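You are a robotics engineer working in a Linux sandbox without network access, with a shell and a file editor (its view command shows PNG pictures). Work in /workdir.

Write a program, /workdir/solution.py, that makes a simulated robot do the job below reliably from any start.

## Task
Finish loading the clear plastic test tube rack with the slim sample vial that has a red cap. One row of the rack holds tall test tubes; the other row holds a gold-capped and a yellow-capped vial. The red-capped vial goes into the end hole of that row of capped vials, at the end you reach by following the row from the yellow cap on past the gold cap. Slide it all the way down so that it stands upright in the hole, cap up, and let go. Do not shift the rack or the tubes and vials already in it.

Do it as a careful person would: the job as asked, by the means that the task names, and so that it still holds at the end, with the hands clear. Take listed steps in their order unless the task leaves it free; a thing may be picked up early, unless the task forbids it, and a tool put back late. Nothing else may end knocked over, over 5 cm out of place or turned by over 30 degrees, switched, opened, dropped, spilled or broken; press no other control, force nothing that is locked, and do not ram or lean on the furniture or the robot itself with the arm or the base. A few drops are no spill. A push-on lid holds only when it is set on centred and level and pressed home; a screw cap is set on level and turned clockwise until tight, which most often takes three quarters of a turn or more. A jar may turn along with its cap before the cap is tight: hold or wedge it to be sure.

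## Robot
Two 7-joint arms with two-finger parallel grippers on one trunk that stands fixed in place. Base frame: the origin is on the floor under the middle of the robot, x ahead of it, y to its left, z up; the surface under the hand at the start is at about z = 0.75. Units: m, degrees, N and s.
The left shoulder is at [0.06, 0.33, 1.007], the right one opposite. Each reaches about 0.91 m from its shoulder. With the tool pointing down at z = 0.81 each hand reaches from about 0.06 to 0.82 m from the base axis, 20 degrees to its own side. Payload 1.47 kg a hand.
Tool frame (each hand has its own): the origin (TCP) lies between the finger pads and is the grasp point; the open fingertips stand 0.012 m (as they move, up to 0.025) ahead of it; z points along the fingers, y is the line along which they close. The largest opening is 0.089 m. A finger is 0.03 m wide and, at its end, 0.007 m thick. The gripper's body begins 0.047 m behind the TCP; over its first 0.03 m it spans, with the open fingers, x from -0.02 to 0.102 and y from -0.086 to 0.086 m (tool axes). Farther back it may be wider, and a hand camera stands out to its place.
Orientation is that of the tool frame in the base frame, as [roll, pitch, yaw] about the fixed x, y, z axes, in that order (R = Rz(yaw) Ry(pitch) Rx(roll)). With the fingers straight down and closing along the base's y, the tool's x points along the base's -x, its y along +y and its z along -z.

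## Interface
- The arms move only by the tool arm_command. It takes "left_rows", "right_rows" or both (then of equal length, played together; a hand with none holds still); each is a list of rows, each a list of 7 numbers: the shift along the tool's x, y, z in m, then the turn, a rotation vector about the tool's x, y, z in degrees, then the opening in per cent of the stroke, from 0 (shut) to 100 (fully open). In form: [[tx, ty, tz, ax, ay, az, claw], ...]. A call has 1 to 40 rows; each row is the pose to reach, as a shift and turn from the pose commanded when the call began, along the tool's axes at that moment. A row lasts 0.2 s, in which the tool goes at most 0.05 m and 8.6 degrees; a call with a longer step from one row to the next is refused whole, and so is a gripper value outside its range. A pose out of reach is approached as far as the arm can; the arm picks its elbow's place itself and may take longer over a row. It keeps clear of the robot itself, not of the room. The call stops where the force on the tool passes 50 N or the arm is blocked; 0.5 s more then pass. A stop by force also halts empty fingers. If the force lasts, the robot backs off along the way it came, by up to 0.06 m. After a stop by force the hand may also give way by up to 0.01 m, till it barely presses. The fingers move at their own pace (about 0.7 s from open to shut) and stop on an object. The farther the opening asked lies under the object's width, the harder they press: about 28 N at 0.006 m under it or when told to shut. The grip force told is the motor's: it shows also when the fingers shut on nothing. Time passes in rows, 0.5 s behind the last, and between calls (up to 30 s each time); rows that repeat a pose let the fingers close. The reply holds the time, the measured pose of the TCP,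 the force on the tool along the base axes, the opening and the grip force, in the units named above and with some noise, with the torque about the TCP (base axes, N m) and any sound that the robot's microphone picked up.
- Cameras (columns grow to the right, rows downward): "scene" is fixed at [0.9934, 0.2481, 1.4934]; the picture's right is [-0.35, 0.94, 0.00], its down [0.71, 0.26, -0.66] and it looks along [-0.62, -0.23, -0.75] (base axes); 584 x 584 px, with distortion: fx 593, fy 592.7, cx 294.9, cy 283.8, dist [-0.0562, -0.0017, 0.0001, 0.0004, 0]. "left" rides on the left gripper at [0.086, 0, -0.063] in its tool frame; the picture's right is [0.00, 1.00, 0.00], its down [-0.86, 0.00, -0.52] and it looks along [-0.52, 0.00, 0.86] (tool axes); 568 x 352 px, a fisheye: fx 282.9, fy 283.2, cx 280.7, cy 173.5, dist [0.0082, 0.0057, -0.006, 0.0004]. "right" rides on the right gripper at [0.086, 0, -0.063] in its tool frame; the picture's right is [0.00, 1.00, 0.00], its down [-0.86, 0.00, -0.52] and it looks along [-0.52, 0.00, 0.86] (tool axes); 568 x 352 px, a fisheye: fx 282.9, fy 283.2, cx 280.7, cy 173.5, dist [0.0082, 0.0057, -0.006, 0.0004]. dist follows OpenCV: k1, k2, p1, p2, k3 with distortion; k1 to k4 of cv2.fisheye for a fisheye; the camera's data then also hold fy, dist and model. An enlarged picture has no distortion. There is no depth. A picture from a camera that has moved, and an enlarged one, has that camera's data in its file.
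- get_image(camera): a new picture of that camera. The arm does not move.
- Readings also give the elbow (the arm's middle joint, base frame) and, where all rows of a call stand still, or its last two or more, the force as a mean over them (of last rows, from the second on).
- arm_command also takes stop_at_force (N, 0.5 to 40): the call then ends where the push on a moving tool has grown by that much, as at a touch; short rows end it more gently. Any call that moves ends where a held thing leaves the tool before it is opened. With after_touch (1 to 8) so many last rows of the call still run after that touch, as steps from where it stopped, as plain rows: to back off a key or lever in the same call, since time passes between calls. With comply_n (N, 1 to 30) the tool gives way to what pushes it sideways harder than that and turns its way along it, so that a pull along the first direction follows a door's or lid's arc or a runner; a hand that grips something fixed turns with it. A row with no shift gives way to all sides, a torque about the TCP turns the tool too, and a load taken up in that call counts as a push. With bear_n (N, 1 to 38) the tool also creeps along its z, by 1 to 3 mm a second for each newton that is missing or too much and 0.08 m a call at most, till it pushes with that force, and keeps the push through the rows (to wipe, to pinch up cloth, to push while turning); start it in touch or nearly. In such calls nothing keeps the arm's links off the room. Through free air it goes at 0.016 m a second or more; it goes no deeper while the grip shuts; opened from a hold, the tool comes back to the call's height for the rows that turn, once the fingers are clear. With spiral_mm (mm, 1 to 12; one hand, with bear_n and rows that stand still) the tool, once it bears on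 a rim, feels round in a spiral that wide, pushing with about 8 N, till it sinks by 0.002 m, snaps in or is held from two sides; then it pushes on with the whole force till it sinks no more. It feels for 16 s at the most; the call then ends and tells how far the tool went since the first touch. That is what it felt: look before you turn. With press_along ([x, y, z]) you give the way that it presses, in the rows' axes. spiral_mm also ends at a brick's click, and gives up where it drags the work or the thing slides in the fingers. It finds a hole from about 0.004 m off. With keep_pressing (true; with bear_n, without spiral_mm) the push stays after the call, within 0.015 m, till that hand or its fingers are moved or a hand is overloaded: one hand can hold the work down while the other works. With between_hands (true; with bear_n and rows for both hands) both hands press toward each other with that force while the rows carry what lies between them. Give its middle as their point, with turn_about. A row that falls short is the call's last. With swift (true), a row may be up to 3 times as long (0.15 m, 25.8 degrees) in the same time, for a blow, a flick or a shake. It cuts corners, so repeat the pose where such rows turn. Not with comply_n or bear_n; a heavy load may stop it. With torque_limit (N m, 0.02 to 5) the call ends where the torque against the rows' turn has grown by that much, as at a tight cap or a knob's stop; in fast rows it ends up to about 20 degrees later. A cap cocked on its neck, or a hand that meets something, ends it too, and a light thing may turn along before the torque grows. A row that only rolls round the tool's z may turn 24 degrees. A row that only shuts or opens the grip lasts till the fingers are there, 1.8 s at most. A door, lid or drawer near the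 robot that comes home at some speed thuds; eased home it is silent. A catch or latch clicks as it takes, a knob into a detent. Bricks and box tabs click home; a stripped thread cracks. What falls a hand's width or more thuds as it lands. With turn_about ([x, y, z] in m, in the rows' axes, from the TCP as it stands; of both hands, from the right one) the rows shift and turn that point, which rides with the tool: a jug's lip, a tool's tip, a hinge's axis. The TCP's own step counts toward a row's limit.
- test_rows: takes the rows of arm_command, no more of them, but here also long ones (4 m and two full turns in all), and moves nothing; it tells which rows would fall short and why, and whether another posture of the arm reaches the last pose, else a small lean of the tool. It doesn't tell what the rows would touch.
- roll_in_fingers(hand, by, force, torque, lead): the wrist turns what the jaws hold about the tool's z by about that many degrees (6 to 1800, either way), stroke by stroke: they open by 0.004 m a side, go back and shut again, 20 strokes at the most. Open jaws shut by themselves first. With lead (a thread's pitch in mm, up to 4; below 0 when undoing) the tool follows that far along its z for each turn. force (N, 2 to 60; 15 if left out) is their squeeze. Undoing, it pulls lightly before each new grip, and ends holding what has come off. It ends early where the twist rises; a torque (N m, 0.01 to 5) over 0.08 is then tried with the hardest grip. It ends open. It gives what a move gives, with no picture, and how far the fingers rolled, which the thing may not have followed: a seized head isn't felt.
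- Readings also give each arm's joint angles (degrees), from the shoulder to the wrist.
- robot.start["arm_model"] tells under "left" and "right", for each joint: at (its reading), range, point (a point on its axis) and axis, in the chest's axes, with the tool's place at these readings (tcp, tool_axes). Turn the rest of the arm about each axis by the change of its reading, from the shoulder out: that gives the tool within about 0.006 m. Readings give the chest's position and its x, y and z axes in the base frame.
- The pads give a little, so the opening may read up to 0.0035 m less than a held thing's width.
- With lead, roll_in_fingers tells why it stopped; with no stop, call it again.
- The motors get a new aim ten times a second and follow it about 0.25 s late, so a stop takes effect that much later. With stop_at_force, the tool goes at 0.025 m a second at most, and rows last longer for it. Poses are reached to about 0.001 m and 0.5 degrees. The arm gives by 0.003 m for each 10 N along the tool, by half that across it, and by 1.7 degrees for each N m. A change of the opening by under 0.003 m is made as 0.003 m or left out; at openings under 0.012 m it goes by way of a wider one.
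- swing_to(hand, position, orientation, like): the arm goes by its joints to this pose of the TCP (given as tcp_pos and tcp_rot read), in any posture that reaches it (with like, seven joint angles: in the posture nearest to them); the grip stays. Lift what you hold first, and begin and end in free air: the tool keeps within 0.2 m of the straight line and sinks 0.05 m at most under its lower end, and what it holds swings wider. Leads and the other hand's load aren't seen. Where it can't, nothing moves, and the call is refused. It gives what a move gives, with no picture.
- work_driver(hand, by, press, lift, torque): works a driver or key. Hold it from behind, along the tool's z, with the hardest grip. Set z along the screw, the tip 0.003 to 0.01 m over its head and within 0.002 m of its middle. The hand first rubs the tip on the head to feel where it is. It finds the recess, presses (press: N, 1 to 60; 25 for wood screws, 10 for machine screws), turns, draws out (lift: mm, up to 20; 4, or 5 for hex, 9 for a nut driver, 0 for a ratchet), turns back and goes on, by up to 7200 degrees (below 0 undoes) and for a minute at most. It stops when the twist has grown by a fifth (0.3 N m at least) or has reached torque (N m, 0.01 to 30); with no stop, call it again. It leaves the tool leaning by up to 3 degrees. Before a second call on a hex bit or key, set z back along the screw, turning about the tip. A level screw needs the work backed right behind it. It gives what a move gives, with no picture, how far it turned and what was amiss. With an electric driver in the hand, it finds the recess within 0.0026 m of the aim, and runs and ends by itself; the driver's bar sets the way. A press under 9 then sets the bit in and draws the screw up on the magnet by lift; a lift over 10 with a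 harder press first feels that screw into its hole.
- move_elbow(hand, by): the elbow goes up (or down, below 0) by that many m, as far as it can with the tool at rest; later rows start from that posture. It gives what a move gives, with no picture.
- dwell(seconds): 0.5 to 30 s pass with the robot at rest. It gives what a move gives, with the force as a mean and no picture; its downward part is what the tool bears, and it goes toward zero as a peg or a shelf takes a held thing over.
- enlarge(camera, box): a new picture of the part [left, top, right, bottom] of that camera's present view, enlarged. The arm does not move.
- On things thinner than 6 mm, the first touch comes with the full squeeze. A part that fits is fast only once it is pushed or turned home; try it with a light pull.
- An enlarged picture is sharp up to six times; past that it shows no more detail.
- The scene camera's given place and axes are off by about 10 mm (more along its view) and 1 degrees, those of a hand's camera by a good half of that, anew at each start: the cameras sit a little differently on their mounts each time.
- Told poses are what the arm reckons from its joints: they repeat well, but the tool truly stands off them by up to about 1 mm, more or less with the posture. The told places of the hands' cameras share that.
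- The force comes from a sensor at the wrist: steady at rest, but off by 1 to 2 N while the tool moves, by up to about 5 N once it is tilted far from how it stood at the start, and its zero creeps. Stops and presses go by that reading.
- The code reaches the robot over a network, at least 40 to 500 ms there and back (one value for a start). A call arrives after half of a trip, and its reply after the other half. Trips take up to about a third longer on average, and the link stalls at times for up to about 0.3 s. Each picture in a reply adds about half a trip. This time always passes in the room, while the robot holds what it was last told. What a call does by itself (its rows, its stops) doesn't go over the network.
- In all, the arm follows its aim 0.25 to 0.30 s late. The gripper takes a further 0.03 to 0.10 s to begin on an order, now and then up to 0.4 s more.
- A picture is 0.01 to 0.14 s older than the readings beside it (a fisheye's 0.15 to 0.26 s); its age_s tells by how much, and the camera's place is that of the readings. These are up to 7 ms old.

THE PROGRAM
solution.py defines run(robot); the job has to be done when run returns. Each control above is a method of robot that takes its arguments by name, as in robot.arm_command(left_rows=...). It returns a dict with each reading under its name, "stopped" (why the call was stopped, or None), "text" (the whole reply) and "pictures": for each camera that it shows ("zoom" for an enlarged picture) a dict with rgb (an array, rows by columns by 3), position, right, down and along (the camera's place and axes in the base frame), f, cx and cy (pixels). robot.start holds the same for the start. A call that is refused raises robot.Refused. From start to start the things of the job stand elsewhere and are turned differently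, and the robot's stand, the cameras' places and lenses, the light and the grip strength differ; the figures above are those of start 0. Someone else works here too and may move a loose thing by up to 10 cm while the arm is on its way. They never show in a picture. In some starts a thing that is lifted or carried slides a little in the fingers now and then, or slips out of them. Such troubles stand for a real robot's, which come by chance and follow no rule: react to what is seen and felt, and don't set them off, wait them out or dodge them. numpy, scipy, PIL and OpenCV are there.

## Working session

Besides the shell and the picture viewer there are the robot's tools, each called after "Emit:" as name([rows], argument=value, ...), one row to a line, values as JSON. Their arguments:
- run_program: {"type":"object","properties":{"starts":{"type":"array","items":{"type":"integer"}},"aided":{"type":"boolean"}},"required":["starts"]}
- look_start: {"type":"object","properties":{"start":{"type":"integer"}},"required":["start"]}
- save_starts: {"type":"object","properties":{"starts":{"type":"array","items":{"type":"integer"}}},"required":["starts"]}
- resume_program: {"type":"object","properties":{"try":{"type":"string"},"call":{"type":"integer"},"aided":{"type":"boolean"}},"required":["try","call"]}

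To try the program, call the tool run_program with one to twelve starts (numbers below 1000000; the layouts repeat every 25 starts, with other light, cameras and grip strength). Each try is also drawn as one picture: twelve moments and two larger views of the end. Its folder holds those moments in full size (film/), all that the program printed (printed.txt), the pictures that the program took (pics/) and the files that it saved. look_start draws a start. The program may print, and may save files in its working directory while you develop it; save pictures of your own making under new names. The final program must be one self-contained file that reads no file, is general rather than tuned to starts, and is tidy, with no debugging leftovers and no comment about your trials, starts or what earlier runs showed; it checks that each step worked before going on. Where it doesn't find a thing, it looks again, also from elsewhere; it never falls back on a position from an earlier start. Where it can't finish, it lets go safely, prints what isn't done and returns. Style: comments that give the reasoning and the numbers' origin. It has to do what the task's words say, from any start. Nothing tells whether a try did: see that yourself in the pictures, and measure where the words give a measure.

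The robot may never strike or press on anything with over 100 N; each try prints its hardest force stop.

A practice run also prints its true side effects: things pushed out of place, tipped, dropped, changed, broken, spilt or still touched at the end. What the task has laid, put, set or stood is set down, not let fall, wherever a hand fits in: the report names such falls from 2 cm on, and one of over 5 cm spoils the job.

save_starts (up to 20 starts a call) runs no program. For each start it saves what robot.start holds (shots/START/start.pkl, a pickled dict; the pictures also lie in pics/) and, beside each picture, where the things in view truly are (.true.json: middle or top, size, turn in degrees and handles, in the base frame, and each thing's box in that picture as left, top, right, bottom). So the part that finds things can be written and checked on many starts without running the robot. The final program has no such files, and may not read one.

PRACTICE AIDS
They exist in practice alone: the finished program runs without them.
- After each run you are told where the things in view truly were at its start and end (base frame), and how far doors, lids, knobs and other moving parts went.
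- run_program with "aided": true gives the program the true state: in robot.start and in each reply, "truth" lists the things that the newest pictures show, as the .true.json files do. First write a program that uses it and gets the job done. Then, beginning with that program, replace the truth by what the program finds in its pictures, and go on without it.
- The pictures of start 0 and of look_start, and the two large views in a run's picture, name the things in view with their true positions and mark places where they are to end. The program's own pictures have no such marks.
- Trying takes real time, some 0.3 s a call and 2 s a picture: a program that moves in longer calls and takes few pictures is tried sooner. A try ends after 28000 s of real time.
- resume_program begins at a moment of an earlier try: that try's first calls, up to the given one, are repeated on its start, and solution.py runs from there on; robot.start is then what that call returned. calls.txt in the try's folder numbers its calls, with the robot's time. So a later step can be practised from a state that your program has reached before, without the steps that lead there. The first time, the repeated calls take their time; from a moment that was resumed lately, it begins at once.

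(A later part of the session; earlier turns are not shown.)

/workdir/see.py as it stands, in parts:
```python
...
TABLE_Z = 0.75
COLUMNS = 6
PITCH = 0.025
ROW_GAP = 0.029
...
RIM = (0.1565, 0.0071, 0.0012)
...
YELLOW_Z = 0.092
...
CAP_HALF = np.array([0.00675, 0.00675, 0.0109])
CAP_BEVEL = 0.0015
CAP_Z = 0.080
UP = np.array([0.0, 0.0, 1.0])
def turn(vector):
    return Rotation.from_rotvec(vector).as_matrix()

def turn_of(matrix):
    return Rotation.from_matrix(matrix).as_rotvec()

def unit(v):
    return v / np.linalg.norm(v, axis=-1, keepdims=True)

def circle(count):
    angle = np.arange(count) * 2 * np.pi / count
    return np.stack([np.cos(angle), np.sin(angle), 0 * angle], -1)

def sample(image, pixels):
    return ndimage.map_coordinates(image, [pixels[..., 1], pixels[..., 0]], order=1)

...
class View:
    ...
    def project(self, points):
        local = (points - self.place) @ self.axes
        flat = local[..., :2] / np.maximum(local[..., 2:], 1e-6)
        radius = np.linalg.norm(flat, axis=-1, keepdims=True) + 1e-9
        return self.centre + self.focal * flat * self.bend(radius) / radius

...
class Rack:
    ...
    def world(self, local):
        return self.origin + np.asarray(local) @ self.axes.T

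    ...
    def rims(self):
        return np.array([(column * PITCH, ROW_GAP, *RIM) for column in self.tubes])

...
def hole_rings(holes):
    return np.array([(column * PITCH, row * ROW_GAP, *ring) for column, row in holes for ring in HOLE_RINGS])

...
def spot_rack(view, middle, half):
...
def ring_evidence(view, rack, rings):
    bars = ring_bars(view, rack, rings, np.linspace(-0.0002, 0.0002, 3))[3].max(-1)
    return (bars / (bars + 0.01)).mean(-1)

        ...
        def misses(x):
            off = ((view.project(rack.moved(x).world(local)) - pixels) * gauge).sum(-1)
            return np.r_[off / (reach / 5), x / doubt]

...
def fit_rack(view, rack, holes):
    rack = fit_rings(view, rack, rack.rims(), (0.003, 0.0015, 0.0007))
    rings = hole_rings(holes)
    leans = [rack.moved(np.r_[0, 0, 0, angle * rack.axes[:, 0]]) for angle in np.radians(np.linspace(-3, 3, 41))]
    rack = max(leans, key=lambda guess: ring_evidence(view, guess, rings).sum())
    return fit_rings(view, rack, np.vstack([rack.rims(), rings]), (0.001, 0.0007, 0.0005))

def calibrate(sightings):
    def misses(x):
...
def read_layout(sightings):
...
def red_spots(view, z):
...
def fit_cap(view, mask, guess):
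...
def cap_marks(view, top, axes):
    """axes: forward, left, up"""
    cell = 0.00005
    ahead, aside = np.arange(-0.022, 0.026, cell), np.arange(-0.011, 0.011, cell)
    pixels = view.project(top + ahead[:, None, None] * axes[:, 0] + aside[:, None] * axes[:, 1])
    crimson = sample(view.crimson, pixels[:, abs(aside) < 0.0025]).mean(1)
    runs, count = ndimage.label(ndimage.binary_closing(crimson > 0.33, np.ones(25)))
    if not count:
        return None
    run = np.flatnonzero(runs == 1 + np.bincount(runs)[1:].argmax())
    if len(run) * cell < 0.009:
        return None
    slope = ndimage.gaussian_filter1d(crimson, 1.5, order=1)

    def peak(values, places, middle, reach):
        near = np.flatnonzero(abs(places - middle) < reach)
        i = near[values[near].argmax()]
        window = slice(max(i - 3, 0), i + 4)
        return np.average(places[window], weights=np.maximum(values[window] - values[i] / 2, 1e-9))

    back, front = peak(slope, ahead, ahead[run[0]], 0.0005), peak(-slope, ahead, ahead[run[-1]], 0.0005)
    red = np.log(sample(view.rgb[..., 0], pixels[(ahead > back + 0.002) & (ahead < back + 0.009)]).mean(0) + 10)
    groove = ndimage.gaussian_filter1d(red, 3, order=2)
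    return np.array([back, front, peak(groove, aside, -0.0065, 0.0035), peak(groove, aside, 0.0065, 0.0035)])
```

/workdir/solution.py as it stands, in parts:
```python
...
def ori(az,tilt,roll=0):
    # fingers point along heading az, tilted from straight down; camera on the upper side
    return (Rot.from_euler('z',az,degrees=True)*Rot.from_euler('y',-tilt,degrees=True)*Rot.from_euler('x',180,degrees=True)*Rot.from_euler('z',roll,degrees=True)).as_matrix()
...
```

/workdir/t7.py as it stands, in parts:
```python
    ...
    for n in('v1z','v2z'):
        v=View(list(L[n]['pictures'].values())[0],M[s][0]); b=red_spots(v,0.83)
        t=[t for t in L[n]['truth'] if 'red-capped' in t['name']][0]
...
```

View /workdir/pics/a.png

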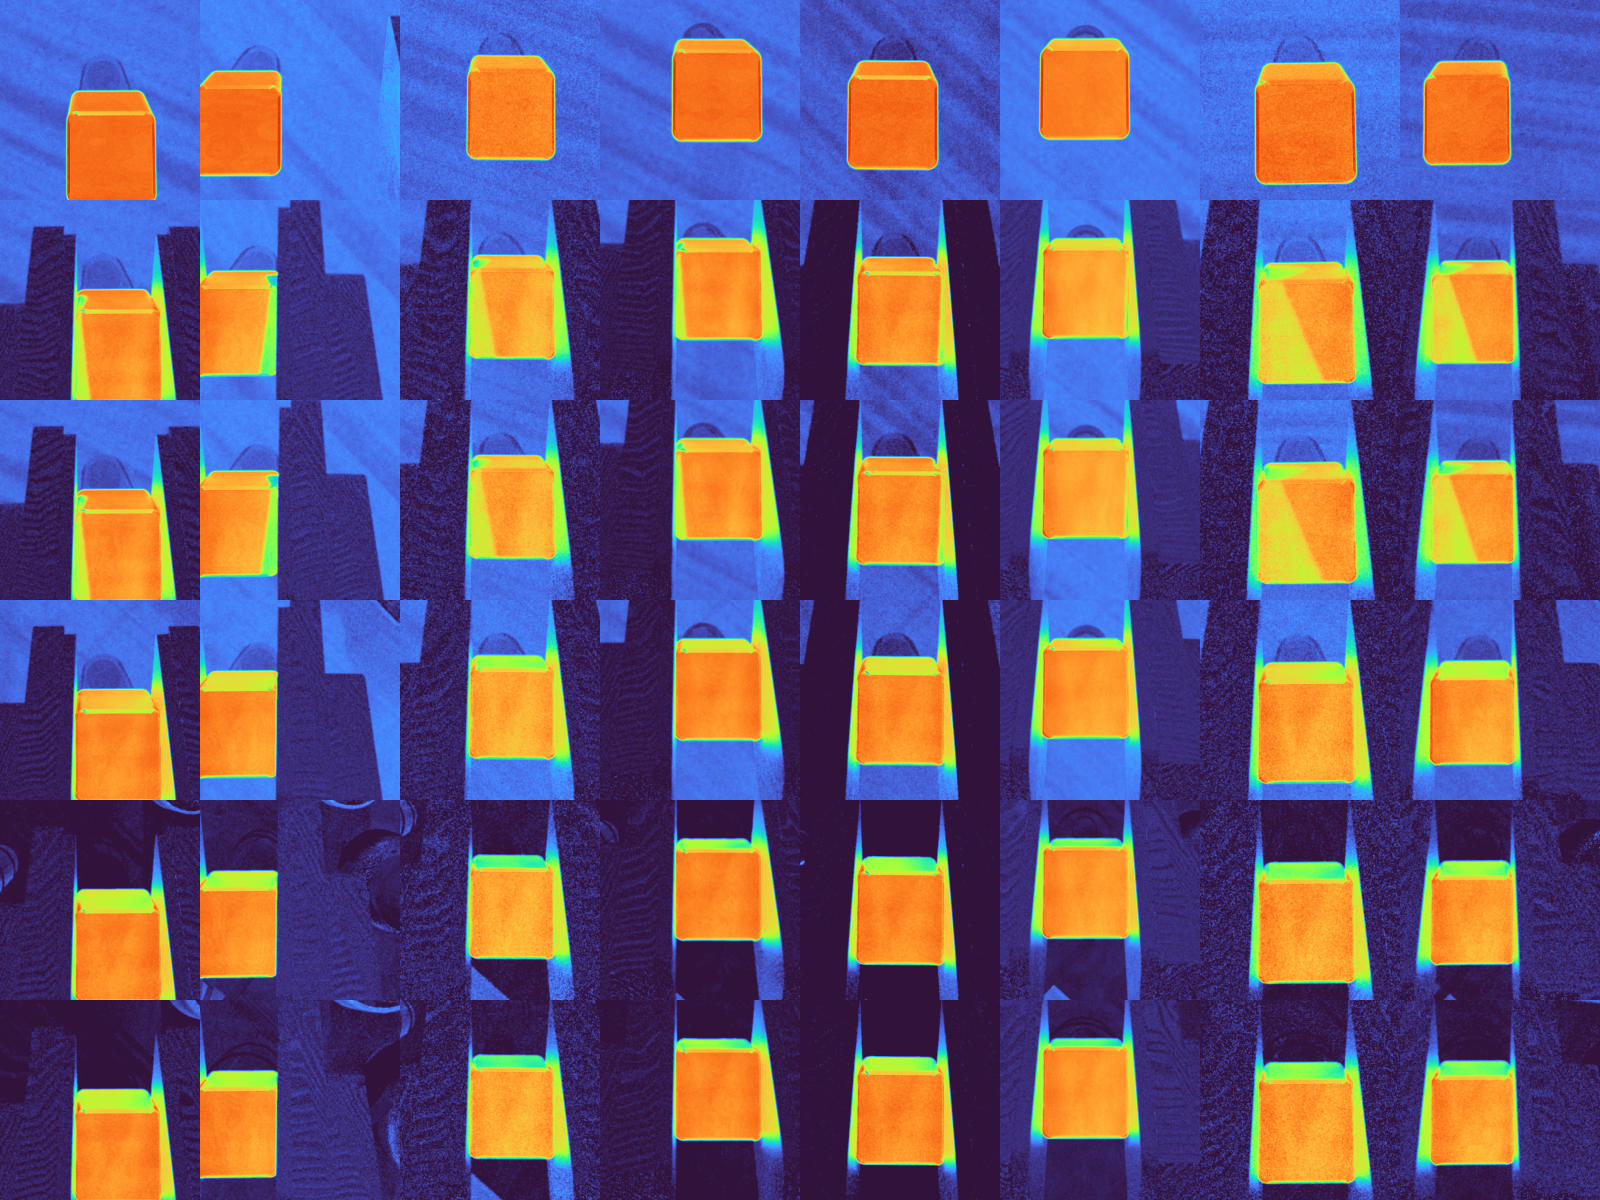

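```bash
cd /workdir && python3 - <<'EOF'
s=open('see.py').read()
s=s.replace('''    slope = ndimage.gaussian_filter1d(crimson, 1.5, order=1)
''','''    slope = ndimage.gaussian_filter1d(sample(view.rgb @ np.float32([1, -2, 1]), pixels[:, abs(aside) < 0.0025]).mean(1), 2, order=1)
''').replace("peak(slope, ahead, ahead[run[0]], 0.0005)","peak(slope, ahead, ahead[run[0]], 0.0009)")
open('see.py','w').write(s)
EOF
python3 t7.py | grep -v "^[0-9]" | grep -v v2z | awk '{printf "%s%s", $0, (NR%5? " ":"\n")}' | sed 's/  */ /g'
cat > act.py <<'EOF'


def slide_of(marks, first, eye):
    """eye: camera (ahead, up) from the top's middle."""
    corners = np.array([(a, u) for a in (-1, 1) for u in (-1, 1)]) * (CAP_HALF[1:] - CAP_BEVEL)

    def predict(x):
        spin = np.array([[np.cos(x[2]), np.sin(x[2])], [-np.sin(x[2]), np.cos(x[2])]])
        ahead, up = ((corners - [0, CAP_HALF[2]]) @ spin.T + x[:2]).T
        zoom = eye[1] / (eye[1] - up)
        middle = eye[0] + (ahead - eye[0]) * zoom
        return np.array([(middle - CAP_BEVEL * zoom).min(), (middle + CAP_BEVEL * zoom).max(), (first[3] - first[2]) * eye[1] / (eye[1] - x[1])])

    change = np.array([*(marks - first)[:2], marks[3] - marks[2] - first[3] + first[2]])
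    if np.abs(change[:2]).max() < 0.00012:
        return np.zeros(3)
    start = predict(np.zeros(3))
    return least_squares(lambda x: np.r_[(predict(x) - start - change) / [0.00005, 0.00005, 0.0001], x / [0.005, 0.005, 0.05]], np.zeros(3), x_scale=[0.001, 0.001, 0.01]).x


SHOULDER = np.array([0.06, -0.33, 1.007])
STROKE = 0.0887
POSTURE = [20, 30, 25, 100, -30, 35, 60]
TILT = 35
GRASP_POINT = np.array([-0.003, 0.0, 0.015])


class GiveUp(Exception):
    pass


def hand_axes(heading, tilt, roll=0):
    return Rotation.from_euler("ZYXZ"[:3], [heading, -tilt, 180], degrees=True).as_matrix() @ turn(np.radians(roll) * UP)


def bearing(way):
    return np.degrees(np.arctan2(way[1], way[0]))


def wrap(angle, period=360):
    return (angle + period / 2) % period - period / 2


def level(heading):
    return turn(np.radians(heading) * UP)


class Arm:
    def __init__(self, robot, hand):
        self.robot, self.hand = robot, hand
        self.reading = robot.start
        self.place, self.axes = self.pose
        self.claw = 100.0

    @property
    def pose(self):
        angles = self.reading[f"{self.hand}_tcp_rot"]
        return np.array(self.reading[f"{self.hand}_tcp_pos"]), Rotation.from_euler("xyz", angles, degrees=True).as_matrix()

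    @property
    def width(self):
        return self.reading[f"{self.hand}_gripper_width"]

    def arrived(self, place, axes):
        now = self.pose
        there = not self.reading["stopped"] and np.linalg.norm(now[0] - place) < 0.002 and np.linalg.norm(turn_of(now[1] @ axes.T)) < np.radians(1)
        self.place, self.axes = (place, axes) if there else now
        return there

    def move(self, place, axes=None, step=0.03, **options):
        axes = self.axes if axes is None else axes
        shift = self.axes.T @ (place - self.place)
        spin = np.degrees(turn_of(self.axes.T @ axes))
        count = int(np.clip(np.ceil(max(np.linalg.norm(shift) / step, np.linalg.norm(spin) / 7)), 1, 40))
        rows = [[*(np.r_[shift, spin] * i / count).tolist(), self.claw] for i in range(1, count + 1)]
        self.reading = self.robot.arm_command(**{f"{self.hand}_rows": rows}, **options)
        return self.arrived(place, axes)

    def swing(self, place, axes):
        angles = Rotation.from_matrix(axes).as_euler("xyz", degrees=True)
        try:
            self.reading = self.robot.swing_to(hand=self.hand, position=place.tolist(), orientation=angles.tolist(), like=POSTURE)
        except self.robot.Refused:
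            return False
        return self.arrived(place, axes)

    def grip(self, width):
        self.claw = 100 * width / STROKE
        self.reading = self.robot.arm_command(**{f"{self.hand}_rows": [[0] * 6 + [self.claw]]})


class Job:
    def __init__(self, robot):
        self.robot = robot
        self.arm = Arm(robot, "right")
        self.mount = np.zeros(6)
        self.rack = None
        self.grasp = None
        eye = View(robot.start["pictures"]["right"])
        self.eye_place = self.arm.axes.T @ (eye.place - self.arm.place)
        self.eye_axes = self.arm.axes.T @ eye.axes
        self.lens = eye.picture

    def look(self, camera="right"):
        return View(self.robot.get_image(camera=camera)["pictures"][camera], self.mount * (camera == "right"))

    def zoom(self, points, margin):
        place, axes = self.arm.pose
        eye = dict(zip(("right", "down", "along"), (axes @ self.eye_axes).T), position=place + axes @ self.eye_place)
        pixels = View({**self.lens, **eye}, self.mount).project(points[:, None] + margin * circle(8)).reshape(-1, 2)
        size = np.array(self.lens["rgb"].shape[1::-1])
        low, high = np.clip(pixels.min(0), 0, size), np.clip(pixels.max(0), 0, size)
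        half = np.clip((high - low).max() / 2, size[0] / 12, size[1] / 2)
        middle = np.clip((low + high) / 2, half, size - half)
        box = np.r_[middle - half, middle + half].astype(int).tolist()
        return View(self.robot.enlarge(camera="right", box=box)["pictures"]["zoom"], self.mount)

    def find_rack(self):
        view = View(self.robot.start["pictures"]["scene"])
        return spot_rack(view, [0.6, 0], 0.45)

    def survey(self, rack):
        sightings = []
        for tilt, roll, margin in ((40, 30, 0.05), (35, 70, 0.03), (40, -5, 0.03)):
            middle = rack.world([np.mean(rack.tubes) * PITCH, 0.01, 0.127])
            middle[2] = TABLE_Z + 0.127
            axes = hand_axes(bearing(middle - SHOULDER), tilt, roll)
            sight = axes @ self.eye_axes[:, 2]
            if not self.arm.swing(middle + sight * 0.225 / sight[2] - axes @ self.eye_place, axes):
                continue
            ends = rack.world([(c * PITCH, ROW_GAP * row, z) for c in (min(rack.tubes), max(rack.tubes)) for row, z in ((0, 0), (0, YELLOW_Z), (1, RIM[0]))])
            ends[:, 2] += TABLE_Z - rack.origin[2]
            view = self.zoom(ends, margin)
            view = View(view.picture)
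            seen = spot_rack(view, middle, 0.15)
            if seen is None:
                continue
            columns = range(max(seen.tubes) + 1 - COLUMNS, min(seen.tubes) + COLUMNS)
            rack = fit_rack(view, seen, [(c, row) for c in columns for row in (0, 1) if c not in (seen.tubes if row else [0])])
            sightings.append((view, rack))
        self.mount, rack, misses = calibrate(sightings)
        layout = read_layout(sightings)
        self.rack = replace(rack, **layout)
        note("survey", len(sightings), self.mount[:3] * 1000, np.degrees(self.mount[3:]), np.abs(misses[7:]).max(), layout, seat=self.rack.seat)

    def pick_axes(self, cap, yaw):
        way = (cap - SHOULDER)[:2]
        best = bearing(way) - np.interp(np.linalg.norm(way), [0.35, 0.75], [100, 30])
        return hand_axes(best + wrap(yaw - best, 90), TILT)

    def measure_cap(self, guess, margin):
        view = self.zoom(guess[None], margin)
        for place, mask in red_spots(view, TABLE_Z + CAP_Z):
            cap, yaw, miss = fit_cap(view, mask, place)
            note("cap", yaw, miss * 1000, cap=cap)
            return cap, yaw
        return None

    def pick(self, cap):
        arm = self.arm
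        arm.grip(0.05)
        axes = self.pick_axes(cap, -45)
        arm.swing(cap + 0.15 * UP - axes @ GRASP_POINT, axes)
        for attempt in range(5):
            spots = red_spots(self.look(), TABLE_Z + CAP_Z)
            cap, yaw = self.measure_cap(spots[0][0], 0.02)
            cap[2] = TABLE_Z + CAP_Z
            axes = self.pick_axes(cap, yaw)
            arm.swing(cap + 0.12 * UP - axes @ GRASP_POINT, axes)
            for height in (0.045, 0, None):
                found = self.measure_cap(cap, 0.018)
                if found is None or np.linalg.norm((found[0] - cap)[:2]) > (0.002 if height is None else 0.01):
                    break
                cap, yaw = found
                if height is None:
                    return cap
                cap[2] = TABLE_Z + CAP_Z
                heading = bearing(arm.axes[:, 2])
                axes = hand_axes(heading + wrap(yaw - heading, 90), TILT)
                arm.move(cap + height * UP - axes @ GRASP_POINT, axes, step=0.02 if height else 0.01)
            arm.move(np.r_[arm.place[:2], TABLE_Z + 0.245])

    def close(self, cap):
        arm = self.arm
        arm.grip(0.022)
        arm.grip(0)
        view = self.zoom(cap[None], 0.018)
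        left = -arm.pose[1][:, 1]
        ahead = unit(np.cross(left, UP))
        axes = np.column_stack([ahead, left, np.cross(ahead, left)])
        top = cap + CAP_HALF[2] * UP
        marks = cap_marks(view, top, axes)
        self.grasp = (view.axes.T @ (top - view.place), view.axes.T @ axes, marks)
        self.top_in_tool = arm.pose[1].T @ (top - arm.pose[0])
        note("closed", arm.width, marks * 1000, self.top_in_tool * 1000)

    def held(self):
        """foot and axis in the tool frame"""
        place, tool = self.arm.pose
        view = self.zoom((place + tool @ self.top_in_tool - CAP_HALF[2] * UP)[None], 0.018)
        top, axes, first = view.place + view.axes @ self.grasp[0], view.axes @ self.grasp[1], self.grasp[2]
        marks = cap_marks(view, top, axes) if self.arm.width > 0.01 else None
        if marks is None:
            raise GiveUp("lost")
        slide = slide_of(marks, first, ((view.place - top) @ axes)[[0, 2]])
        top = top + axes @ [slide[0], first[2:].mean(), slide[1]]
        up = axes @ [np.sin(slide[2]), 0, np.cos(slide[2])]
        foot = top - (CAP_Z + CAP_HALF[2]) * up
        note("held", self.arm.width, (marks - first) * 1000, slide * [1000, 1000, 57.3], foot=foot, up=up)
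        return tool.T @ (foot - place), tool.T @ up

    def pose_for(self, held, place, heading):
        foot, up = held
        axes = hand_axes(heading, np.degrees(np.arctan2(up[0], -up[2])))
        return place - axes @ foot, axes

    def refit(self):
        rack = self.rack
        view = self.zoom(rack.world([(rack.target * PITCH, 0, 0), (0, 0, YELLOW_Z), *rack.rims()[:3, :3]]), 0.01)
        seen = fit_rack(view, rack, rack.empty)
        note("refit", (seen.seat - rack.seat) * 1000, np.degrees(turn_of(seen.axes @ rack.axes.T)), np.sort(ring_evidence(view, seen, seen.rims())), ring_evidence(view, seen, hole_rings(rack.empty)).mean(), seat=seen.seat)
        self.rack = seen

    def insert(self):
        arm = self.arm
        arm.move(arm.place + 0.1 * UP, step=0.02)
        held = self.held()
        inward = bearing(self.rack.origin - self.rack.seat)
        heading = inward + np.clip(wrap(bearing(self.rack.seat - SHOULDER) - inward), -41, 41)
        arm.swing(*self.pose_for(held, self.rack.seat + level(heading) @ [-0.12, 0, 0.11], heading))
        held = self.held()
        self.refit()
        arm.move(*self.pose_for(held, self.rack.seat + 0.1 * UP, heading), step=0.02)
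        arm.move(*self.pose_for(held, self.rack.seat + 0.073 * UP, heading), step=0.01)
        for attempt in range(4):
            self.refit()
            held = self.held()
            place, axes = arm.pose
            off = self.rack.seat - (place + axes @ held[0])
            note("off", off * 1000)
            arm.move(*self.pose_for(held, self.rack.seat + 0.063 * UP, heading), step=0.005, stop_at_force=2)
            if arm.move(*self.pose_for(held, self.rack.seat + 0.004 * UP, heading), step=0.005, stop_at_force=2):
                arm.move(arm.place - 0.012 * UP, step=0.001, stop_at_force=2)
            place, axes = arm.pose
            off = self.rack.seat - (place + axes @ held[0])
            note("down", off * 1000, arm.reading["right_force"], arm.reading["stopped"])
            held = self.held()
            if abs(off[2]) < 0.004:
                break
            arm.move(arm.place + (off[2] + 0.073) * UP, step=0.01)
        arm.grip(0.024)
        arm.move(arm.place - 0.05 * arm.axes[:, 2] + 0.03 * UP, step=0.01)
        arm.move(arm.place + 0.05 * UP)
        self.measure_cap(self.rack.seat + CAP_Z * UP, 0.02)

    def do(self):
        left = Arm(self.robot, "left")
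        left.move(np.array([0.36, 0.40, 1.10]), step=0.045)
        self.survey(self.find_rack())
        cap = red_spots(View(self.robot.start["pictures"]["right"], self.mount), TABLE_Z + CAP_Z)[0][0]
        self.close(self.pick(cap))
        self.insert()


def run(robot):
    try:
        Job(robot).do()
    except GiveUp as why:
        print("Not done:", why)
EOF
cat > dev.py <<'EOF'


# ---- development harness
import pickle, traceback
np.set_printoptions(precision=2, suppress=True, linewidth=220)
_L = {"log": [], "truth": {}, "lines": []}
def _say(*a):
    _L["lines"].append(" ".join(f"{x:.3f}" if isinstance(x, float) else str(x) for x in a))
def note(name, *a, seat=None, cap=None, foot=None, up=None):
    T = _L["truth"]; x = []
    v = T.get("vial")
    if seat is not None and "hole" in T: x += ["SEATERR", (seat - T["hole"]["top"]) * 1000]
    if cap is not None: x += ["at", cap * 1000]
    if foot is not None: x += ["foot", foot * 1000, "up", np.degrees(up[:2])]
    if (cap is not None or foot is not None) and v: x += ["TRUE", v["centre"], v["yaw"], v["tilt"], v.get("foot_top_z")]
    _say(name, *a, *x)
class _Proxy:
    def __init__(s, robot):
        s._r = robot; s.start = robot.start; s.Refused = robot.Refused; s._t(robot.start); s.last = robot.start
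    def _t(s, o):
        for t in o.get("truth", []):
            if "red-capped" in t["name"]: _L["truth"]["vial"] = t
            if "hole" in t["name"]: _L["truth"]["hole"] = t
    def __getattr__(s, n):
        def f(**k):
            try: o = getattr(s._r, n)(**k)
            except s._r.Refused as e:
                _say("  REFUSED", n, str(e)[:300]); raise
            s._t(o); _L["log"].append((n, k, dict(o)))
            if "right_tcp_pos" in o and n != "get_image":
                extra = o["text"].split("1.0]]")[-1].strip()[:200]
                _say("  #%d" % len(_L["log"]), n[:5], o["t"], o["right_tcp_pos"], np.round(o["right_joint angles"]).astype(int), o["right_force"], o["right_gripper_width"], (o["stopped"] or "")[:90], extra)
            return o
        return f
_run = run
def run(robot):
    try: _run(_Proxy(robot))
    except Exception: print(traceback.format_exc()[-700:])
    finally:
        open("notes.txt", "w").write("\n".join(_L["lines"]) + "\n")
        pickle.dump((dict(robot.start), _L["log"]), open("log.pkl", "wb"))
EOF
cat see.py act.py dev.py > solution.py && python3 -c "
import solution as s, base, numpy as np
print(np.abs(s.hand_axes(30,35,20)-base.ori(30,35,20)).max())"; df -h . | tail -1
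```

```text
 v3z [-5.85 10.06 -7.4 5.26] 12.67 v4z [-5.83 10.07 -7.42 5.25] 12.67 v5z [-5.81 10.09 -7.37 5.33] 12.7 v6z [-5.81 10.09 -7.37 5.35] 12.72 v8z [-5.81 10.08 -7.36 5.35] 12.71
 v3z [-6.12 9.04 -5.9 6.56] 12.46 v4z [-6.21 9.03 -6.14 6.69] 12.82 v5z [-6.36 9.02 -5.97 6.57] 12.54 v6z [-6.37 9.02 -6. 6.57] 12.56 v8z [-6.37 9.02 -6.01 6.57] 12.57
 v3z [-6.03 8.87 -6.47 6.18] 12.65 v4z [-6.04 8.86 -6.46 6.18] 12.64 v5z [-6.02 8.86 -6.46 6.19] 12.65 v6z [-6.01 8.88 -6.47 6.19] 12.65 v8z [-6.01 8.88 -6.47 6.19] 12.65
 v3z [-5.99 8.35 -6.52 6.08] 12.6 v4z [-5.99 8.35 -6.51 6.08] 12.6 v5z [-6.06 8.29 -6.52 6.12] 12.64 v6z [-6.07 8.28 -6.53 6.12] 12.65 v8z [-6.07 8.28 -6.53 6.12] 12.65
 v3z [-5.53 9.57 -7.42 5.27] 12.69 v4z [-5.51 9.58 -7.44 5.27] 12.71 v5z [-5.49 9.62 -7.53 5.27] 12.8 v6z [-5.49 9.62 -7.52 5.27] 12.79 v8z [-5.49 9.62 -7.52 5.27] 12.79
 v3z [-6.02 8.09 -6.49 6.12] 12.62 v4z [-6.03 8.07 -6.49 6.12] 12.62 v5z [-6.04 8.06 -6.52 6.15] 12.67 v6z [-6.06 8.06 -6.52 6.15] 12.67 v8z [-6.05 8.06 -6.51 6.15] 12.66
 v3z [-6.33 9.08 -6.42 6.17] 12.6 v4z [-6.33 9.09 -6.51 6.27] 12.78 v5z [-6.01 9.12 -6.43 6.17] 12.6 v6z [-6.02 9.13 -6.43 6.18] 12.6 v8z [-6.02 9.12 -6.43 6.17] 12.6
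 v3z [-6.06 8.99 -7.19 5.38] 12.57 v4z [-6.28 8.98 -7.2 5.38] 12.58 v5z [-6.2 8.97 -7.28 5.57] 12.85 v6z [-6.25 8.96 -7.15 5.43] 12.58 v8z [-6.22 8.96 -7.15 5.42] 12.58
1.1102230246251565e-16
/dev/vda        252G  1.8G   80G   3% /
```

Emit:
run_program(starts=[9,22,3], aided=true)

```text
start 9: the program ran to its end; ended at 53 s after 37 calls; force stops 0; side effects: none; picture: runs/007_start9/film.png
truly, at the start (base frame, m): red-capped sample vial middle [0.521, -0.092, 0.789], turned -160.0 degrees; front left rack hole top [0.724, -0.01, 0.757], turned 86.0 degrees; square sample cap middle [0.521, -0.092, 0.831], turned -160.0 degrees; toner cap middle [0.701, -0.314, 0.918], turned 178.0 degrees; test tube middle [0.703, 0.117, 0.832], turned 90.0 degrees; test tube middle [0.702, 0.092, 0.832], turned 90.0 degrees; test tube middle [0.7, 0.067, 0.832], turned 90.0 degrees; test tube middle [0.698, 0.042, 0.832], turned 90.0 degrees
truly, at the end (base frame, m): red-capped sample vial middle [0.723, -0.009, 0.796], turned -45.0 degrees; front left rack hole top [0.724, -0.01, 0.757], turned 86.0 degrees; square sample cap middle [0.723, -0.009, 0.838], turned -45.0 degrees; test tube middle [0.696, 0.017, 0.832], turned 90.0 degrees; dropper cap middle [0.747, -0.05, 0.806], turned 125.0 degrees; test tube middle [0.698, 0.042, 0.832], turned 90.0 degrees; dropper cap middle [0.766, -0.015, 0.804], turned 120.0 degrees; wide sample cap middle [0.727, 0.04, 0.82], turned 90.0 degrees; test tube middle [0.7, 0.067, 0.832], turned 90.0 degrees; square sample cap middle [0.731, 0.09, 0.842], turned 86.0 degrees; test tube middle [0.702, 0.092, 0.832], turned 90.0 degrees; dropper bottle middle [0.747, -0.05, 0.785], turned 125.0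 degrees; gold-capped sample vial middle [0.727, 0.04, 0.787], turned 90.0 degrees; test tube middle [0.703, 0.117, 0.832], turned 90.0 degrees; dropper bottle middle [0.766, -0.015, 0.783], turned 120.0 degrees; test tube rack middle [0.713, 0.054, 0.786], turned 86.0 degrees

start 22: the program ran to its end; ended at 56 s after 37 calls; force stops 0; side effects: none; picture: runs/007_start22/film.png
truly, at the start (base frame, m): red-capped sample vial middle [0.333, -0.024, 0.789], turned 37.0 degrees; front left rack hole top [0.724, 0.04, 0.757], turned 86.0 degrees; square sample cap middle [0.333, -0.024, 0.831], turned 37.0 degrees; toner cap middle [0.701, -0.264, 0.918], turned 178.0 degrees; toner bottle middle [0.701, -0.264, 0.835], turned 178.0 degrees; flacon cap middle [0.679, -0.179, 0.764], turned 93.0 degrees; sample cap middle [0.733, -0.239, 0.815], turned 90.0 degrees; flacon cap middle [0.683, -0.071, 0.764], turned 84.0 degrees; sample cap middle [0.742, -0.261, 0.814], turned 90.0 degrees; test tube middle [0.696, 0.067, 0.832], turned 90.0 degrees; wide sample cap middle [0.758, -0.26, 0.813], turned 90.0 degrees; white-capped sample tube middle [0.733, -0.239, 0.781], turned 90.0 degrees; dropper cap middle [0.747, 0.0, 0.806], turned 125.0 degrees; green perfume flacon middle [0.731, -0.176, 0.764], turned 93.0 degrees; test tube middle [0.698, 0.092, 0.832], turned 90.0 degrees; yellow-capped sample tube middle [0.742, -0.261, 0.781], turned 90.0 degrees
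truly, at the end (base frame, m): red-capped sample vial middle [0.723, 0.041, 0.796], turned 135.0 degrees; front left rack hole top [0.724, 0.04, 0.757], turned 86.0 degrees; square sample cap middle [0.723, 0.041, 0.838], turned 135.0 degrees; test tube middle [0.696, 0.067, 0.832], turned 90.0 degrees; dropper cap middle [0.747, 0.0, 0.806], turned 125.0 degrees; test tube middle [0.698, 0.092, 0.832], turned 90.0 degrees; dropper cap middle [0.766, 0.035, 0.804], turned 120.0 degrees; wide sample cap middle [0.727, 0.09, 0.82], turned 90.0 degrees; test tube middle [0.7, 0.117, 0.832], turned 90.0 degrees; square sample cap middle [0.731, 0.14, 0.842], turned 86.0 degrees; test tube middle [0.702, 0.142, 0.832], turned 90.0 degrees; dropper bottle middle [0.747, 0.0, 0.785], turned 125.0 degrees; gold-capped sample vial middle [0.727, 0.09, 0.787], turned 90.0 degrees; test tube middle [0.703, 0.167, 0.832], turned 90.0 degrees; dropper bottle middle [0.766, 0.035, 0.783], turned 120.0 degrees; test tube rack middle [0.713, 0.104, 0.786], turned 86.0 degrees

start 3: the program ran to its end; ended at 50 s after 37 calls; force stops 0; side effects: none; picture: runs/007_start3/film.png
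truly, at the start (base frame, m): red-capped sample vial middle [0.375, -0.02, 0.789], turned -46.0 degrees; front left rack hole top [0.724, 0.04, 0.757], turned 86.0 degrees; square sample cap middle [0.375, -0.02, 0.831], turned -46.0 degrees; toner cap middle [0.701, -0.264, 0.918], turned 178.0 degrees; test tube middle [0.702, 0.142, 0.832], turned 90.0 degrees; test tube middle [0.7, 0.117, 0.832], turned 90.0 degrees; test tube middle [0.703, 0.167, 0.832], turned 90.0 degrees; test tube middle [0.698, 0.092, 0.832], turned 90.0 degrees; test tube middle [0.696, 0.067, 0.832], turned 90.0 degrees; square sample cap middle [0.731, 0.14, 0.842], turned 86.0 degrees; toner bottle middle [0.701, -0.264, 0.835], turned 178.0 degrees; wide sample cap middle [0.727, 0.09, 0.82], turned 90.0 degrees; test tube rack middle [0.713, 0.104, 0.786], turned 86.0 degrees; yellow-capped sample vial middle [0.731, 0.14, 0.798], turned 86.0 degrees; flacon cap middle [0.679, -0.179, 0.764], turned 93.0 degrees; sample cap middle [0.733, -0.239, 0.815], turned 90.0 degrees
truly, at the end (base frame, m): red-capped sample vial middle [0.724, 0.04, 0.796], turned 45.0 degrees; front left rack hole top [0.724, 0.04, 0.757], turned 86.0 degrees; square sample cap middle [0.724, 0.04, 0.838], turned 45.0 degrees; test tube middle [0.696, 0.067, 0.832], turned 90.0 degrees; dropper cap middle [0.747, 0.0, 0.806], turned 125.0 degrees; test tube middle [0.698, 0.092, 0.832], turned 90.0 degrees; dropper cap middle [0.766, 0.035, 0.804], turned 120.0 degrees; wide sample cap middle [0.727, 0.09, 0.82], turned 90.0 degrees; test tube middle [0.7, 0.117, 0.832], turned 90.0 degrees; square sample cap middle [0.731, 0.14, 0.842], turned 86.0 degrees; test tube middle [0.702, 0.142, 0.832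], turned 90.0 degrees; dropper bottle middle [0.747, 0.0, 0.785], turned 125.0 degrees; gold-capped sample vial middle [0.727, 0.09, 0.787], turned 90.0 degrees; test tube middle [0.703, 0.167, 0.832], turned 90.0 degrees; dropper bottle middle [0.766, 0.035, 0.783], turned 120.0 degrees; test tube rack middle [0.713, 0.104, 0.786], turned 86.0 degrees
```

```bash
cd /workdir && cat runs/007_start9/notes.txt | cut -c1-210; grep -v "^  #" runs/007_start22/notes.txt | cut -c1-200; du -sh runs/007_start9
```

```text
  #1 arm_c 1.900 [0.3619, -0.1496, 1.1027] [  57  -26  -20  118   -9   87 -140] [0.3, -0.3, 0.1] 0.089  
  #2 swing 7.600 [0.6607, -0.0006, 1.0062] [  3  20  27 105 -20  18  42] [0.0, 0.2, 0.0] 0.089  
  #4 swing 10.400 [0.675, -0.0261, 1.0342] [  3  20  26  97 -10  30  71] [0.1, -0.4, -0.3] 0.089  
  #6 swing 13.600 [0.6643, 0.0373, 0.9994] [-13  34  52  96 -52  28  28] [-0.1, 0.0, -0.3] 0.089  
survey 3 [-2.52 -1.93  2.69] [-0.18  0.27 -0.09] 2.298 {'tubes': (np.int64(-3), np.int64(-2), np.int64(-1), np.int64(0), np.int64(1)), 'empty': ((np.int64(-4), 0), (np.int64(-4), 1), (np.int64(-3), 0), (np.int6
  #8 arm_c 16.300 [0.6646, 0.0368, 0.9987] [-12  33  52  96 -52  28  29] [-0.2, 0.0, -0.1] 0.050  
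  #9 swing 18.700 [0.5147, -0.0857, 0.9937] [ 45   6  -3 111 -38  66 104] [-0.3, -0.1, 0.3] 0.050  
cap 19.244 0.047 at [521.61 -91.79 833.5 ] TRUE [0.521, -0.092, 0.789] -160.000 0 [0.75, 0.829]
  #12 swing 20.800 [0.5191, -0.0866, 0.9644] [ 56  19 -17  97 -28  79 120] [-0.2, -0.4, -0.5] 0.050  
cap 19.538 0.033 at [520.74 -91.28 832.81] TRUE [0.521, -0.092, 0.789] -160.000 0 [0.75, 0.829]
  #14 arm_c 22.900 [0.5185, -0.0859, 0.8894] [ 55  24 -16 103 -28  70 124] [0.0, -0.4, 0.3] 0.050  
cap 19.460 0.017 at [520.84 -91.41 832.71] TRUE [0.521, -0.092, 0.789] -160.000 0 [0.75, 0.829]
  #16 arm_c 25.100 [0.5186, -0.0857, 0.8438] [ 54  28 -16 105 -28  64 126] [-0.4, -0.1, 0.0] 0.050  
cap 19.416 0.025 at [520.66 -91.63 831.5 ] TRUE [0.521, -0.092, 0.789] -160.000 0 [0.75, 0.829]
  #18 arm_c 27.000 [0.5185, -0.0857, 0.844] [ 54  28 -16 105 -28  64 126] [-0.3, -0.1, 0.0] 0.022  
  #19 arm_c 28.100 [0.5185, -0.0857, 0.844] [ 54  28 -16 105 -28  64 126] [-0.3, -0.1, 0.1] 0.013  
closed 0.013 [-6.02 10.54 -6.77  5.87] [ 4.24 -0.05  4.94]
  #21 arm_c 30.400 [0.519, -0.0859, 0.9434] [ 55  20 -16  99 -28  76 121] [0.0, 0.0, -0.6] 0.013  
held 0.013 [-0.  0.  0.  0.] [0. 0. 0.] foot [520.89 -91.92 852.08] up [-0.11 -0.  ] TRUE [0.521, -0.092, 0.89] -160.000 0 [0.851, 0.93]
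  #23 swing 34.800 [0.6359, -0.0987, 0.9586] [-46  32  70 116 -33  23  -5] [-0.4, 0.1, -0.1] 0.013  
held 0.013 [-0.01 -0.02  0.05  0.02] [0. 0. 0.] foot [642.66 -92.46 866.56] up [-0.16  0.03] TRUE [0.64, -0.094, 0.904] -45.000 0 [0.864, 0.943]
refit [0.49 1.76 1.14] [ 0.14 -0.    0.16] [0.   0.   0.48 0.92 0.93] 0.664 SEATERR [1.65 2.28 1.27]
  #26 arm_c 37.800 [0.7195, -0.014, 0.9505] [-16  46  53  87 -38  32  -2] [-0.4, 0.3, -0.4] 0.013  
  #27 arm_c 39.200 [0.719, -0.0142, 0.9234] [-16  47  51  88 -39  28  -1] [-0.2, -0.1, -0.1] 0.013  
refit [ 0.07  0.07 -0.42] [-0.01 -0.   -0.06] [0.   0.56 0.96 0.96 0.96] 0.621 SEATERR [1.72 2.35 0.85]
held 0.013 [-0.04 -0.02  0.05  0.02] [0. 0. 0.] foot [725.86  -8.39 831.11] up [ 0.03 -0.  ] TRUE [0.723, -0.01, 0.869] -45.000 0 [0.829, 0.908]
off [ -0.14   0.74 -73.25]
  #30 arm_c 41.600 [0.7193, -0.0132, 0.9132] [-15  48  50  88 -40  27  -1] [-0.4, -0.3, -0.1] 0.013  
  #31 arm_c 44.800 [0.7191, -0.0134, 0.8541] [-13  53  46  89 -45  22   2] [-0.4, 0.0, 0.1] 0.013  
  #32 arm_c 47.100 [0.7192, -0.0133, 0.8513] [-13  53  45  89 -45  21   2] [-0.4, 0.1, 1.0] 0.013 stopped in row 7 (right hand): the force on the tool changed by as much as was asked; the  stopped in row 7 (rig
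down [-0.34 -0.16 -1.15] [-0.4, 0.1, 1.0] stopped in row 7 (right hand): the force on the tool changed by as much as was asked; the commanded pose now lies on the row's line, as far along as the tool got
held 0.013 [-0.04 -0.02  0.07  0.02] [0. 0. 0.] foot [725.73  -7.33 758.91] up [0.04 0.01] TRUE [0.723, -0.009, 0.796] -45.000 0 [0.757, 0.836]
  #34 arm_c 48.700 [0.7192, -0.0132, 0.8513] [-13  53  45  89 -45  21   2] [-0.2, 0.1, -0.2] 0.024  
  #35 arm_c 51.100 [0.6984, -0.0333, 0.9216] [-21  44  53  96 -39  26   0] [-0.1, 0.2, -0.1] 0.024  
  #36 arm_c 52.400 [0.6983, -0.0343, 0.972] [-23  41  57  94 -35  31  -3] [-0.3, 0.7, -0.3] 0.024  
cap 44.695 0.018 at [724.96  -6.53 839.3 ] TRUE [0.723, -0.009, 0.796] -45.000 0 [0.757, 0.836]
survey 3 [0.02 4.98 3.68] [ 0.47  0.33 -0.2 ] 1.129 {'tubes': (np.int64(-3), np.int64(-2), np.int64(-1), np.int64(0), np.int64(1)), 'empty': ((np.int64(-4), 0), (np.int64(-4), 1), (np.int64(-3), 0), (
cap 37.084 0.047 at [331.52 -23.29 833.65] TRUE [0.333, -0.024, 0.789] 37.000 0 [0.75, 0.829]
cap 37.013 0.038 at [331.49 -23.46 832.97] TRUE [0.333, -0.024, 0.789] 37.000 0 [0.75, 0.829]
cap 37.106 0.018 at [331.44 -23.24 832.22] TRUE [0.333, -0.024, 0.789] 37.000 0 [0.75, 0.829]
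cap 37.236 0.030 at [331.58 -23.09 831.43] TRUE [0.333, -0.024, 0.789] 37.000 0 [0.75, 0.829]
closed 0.014 [-5.97  9.49 -7.51  5.2 ] [ 4.08 -0.69  4.67]
held 0.014 [-0.    0.    0.02  0.  ] [0. 0. 0.] foot [330.89 -23.52 852.12] up [-0.01  0.01] TRUE [0.333, -0.024, 0.89] 37.000 1 [0.85, 0.93]
held 0.014 [-0.1  -0.06  0.08  0.06] [0. 0. 0.] foot [636.43 -41.64 867.08] up [-0.04 -0.08] TRUE [0.638, -0.042, 0.905] 135.000 1 [0.865, 0.945]
refit [-0.    0.23  0.44] [ 0.06 -0.04  0.09] [0.   0.   0.25 0.92 0.92] 0.632 SEATERR [-2.2   1.41  0.55]
refit [-0.01 -0.36 -0.1 ] [-0.05  0.01 -0.01] [0.   0.56 0.96 0.96 0.96] 0.500 SEATERR [-2.21  1.04  0.45]
held 0.014 [-0.1  -0.07  0.08  0.07] [0. 0. 0.] foot [721.51  41.6  830.51] up [-0.01 -0.04] TRUE [0.723, 0.041, 0.869] 135.000 1 [0.829, 0.908]
off [  0.28  -0.56 -73.06]
down [-0.11 -0.25 -1.65] [-0.1, -0.5, 1.1] stopped in row 7 (right hand): the force on the tool changed by as much as was asked; the commanded pose now lies on the row's line, as far along as the tool
held 0.014 [-0.1  -0.07  0.09  0.07] [0. 0. 0.] foot [721.86  41.38 758.51] up [-0.02 -0.03] TRUE [0.723, 0.041, 0.796] 135.000 1 [0.757, 0.836]
cap 45.338 0.020 at [721.07  42.36 838.29] TRUE [0.723, 0.041, 0.796] 135.000 0 [0.757, 0.836]
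28M	runs/007_start9
```

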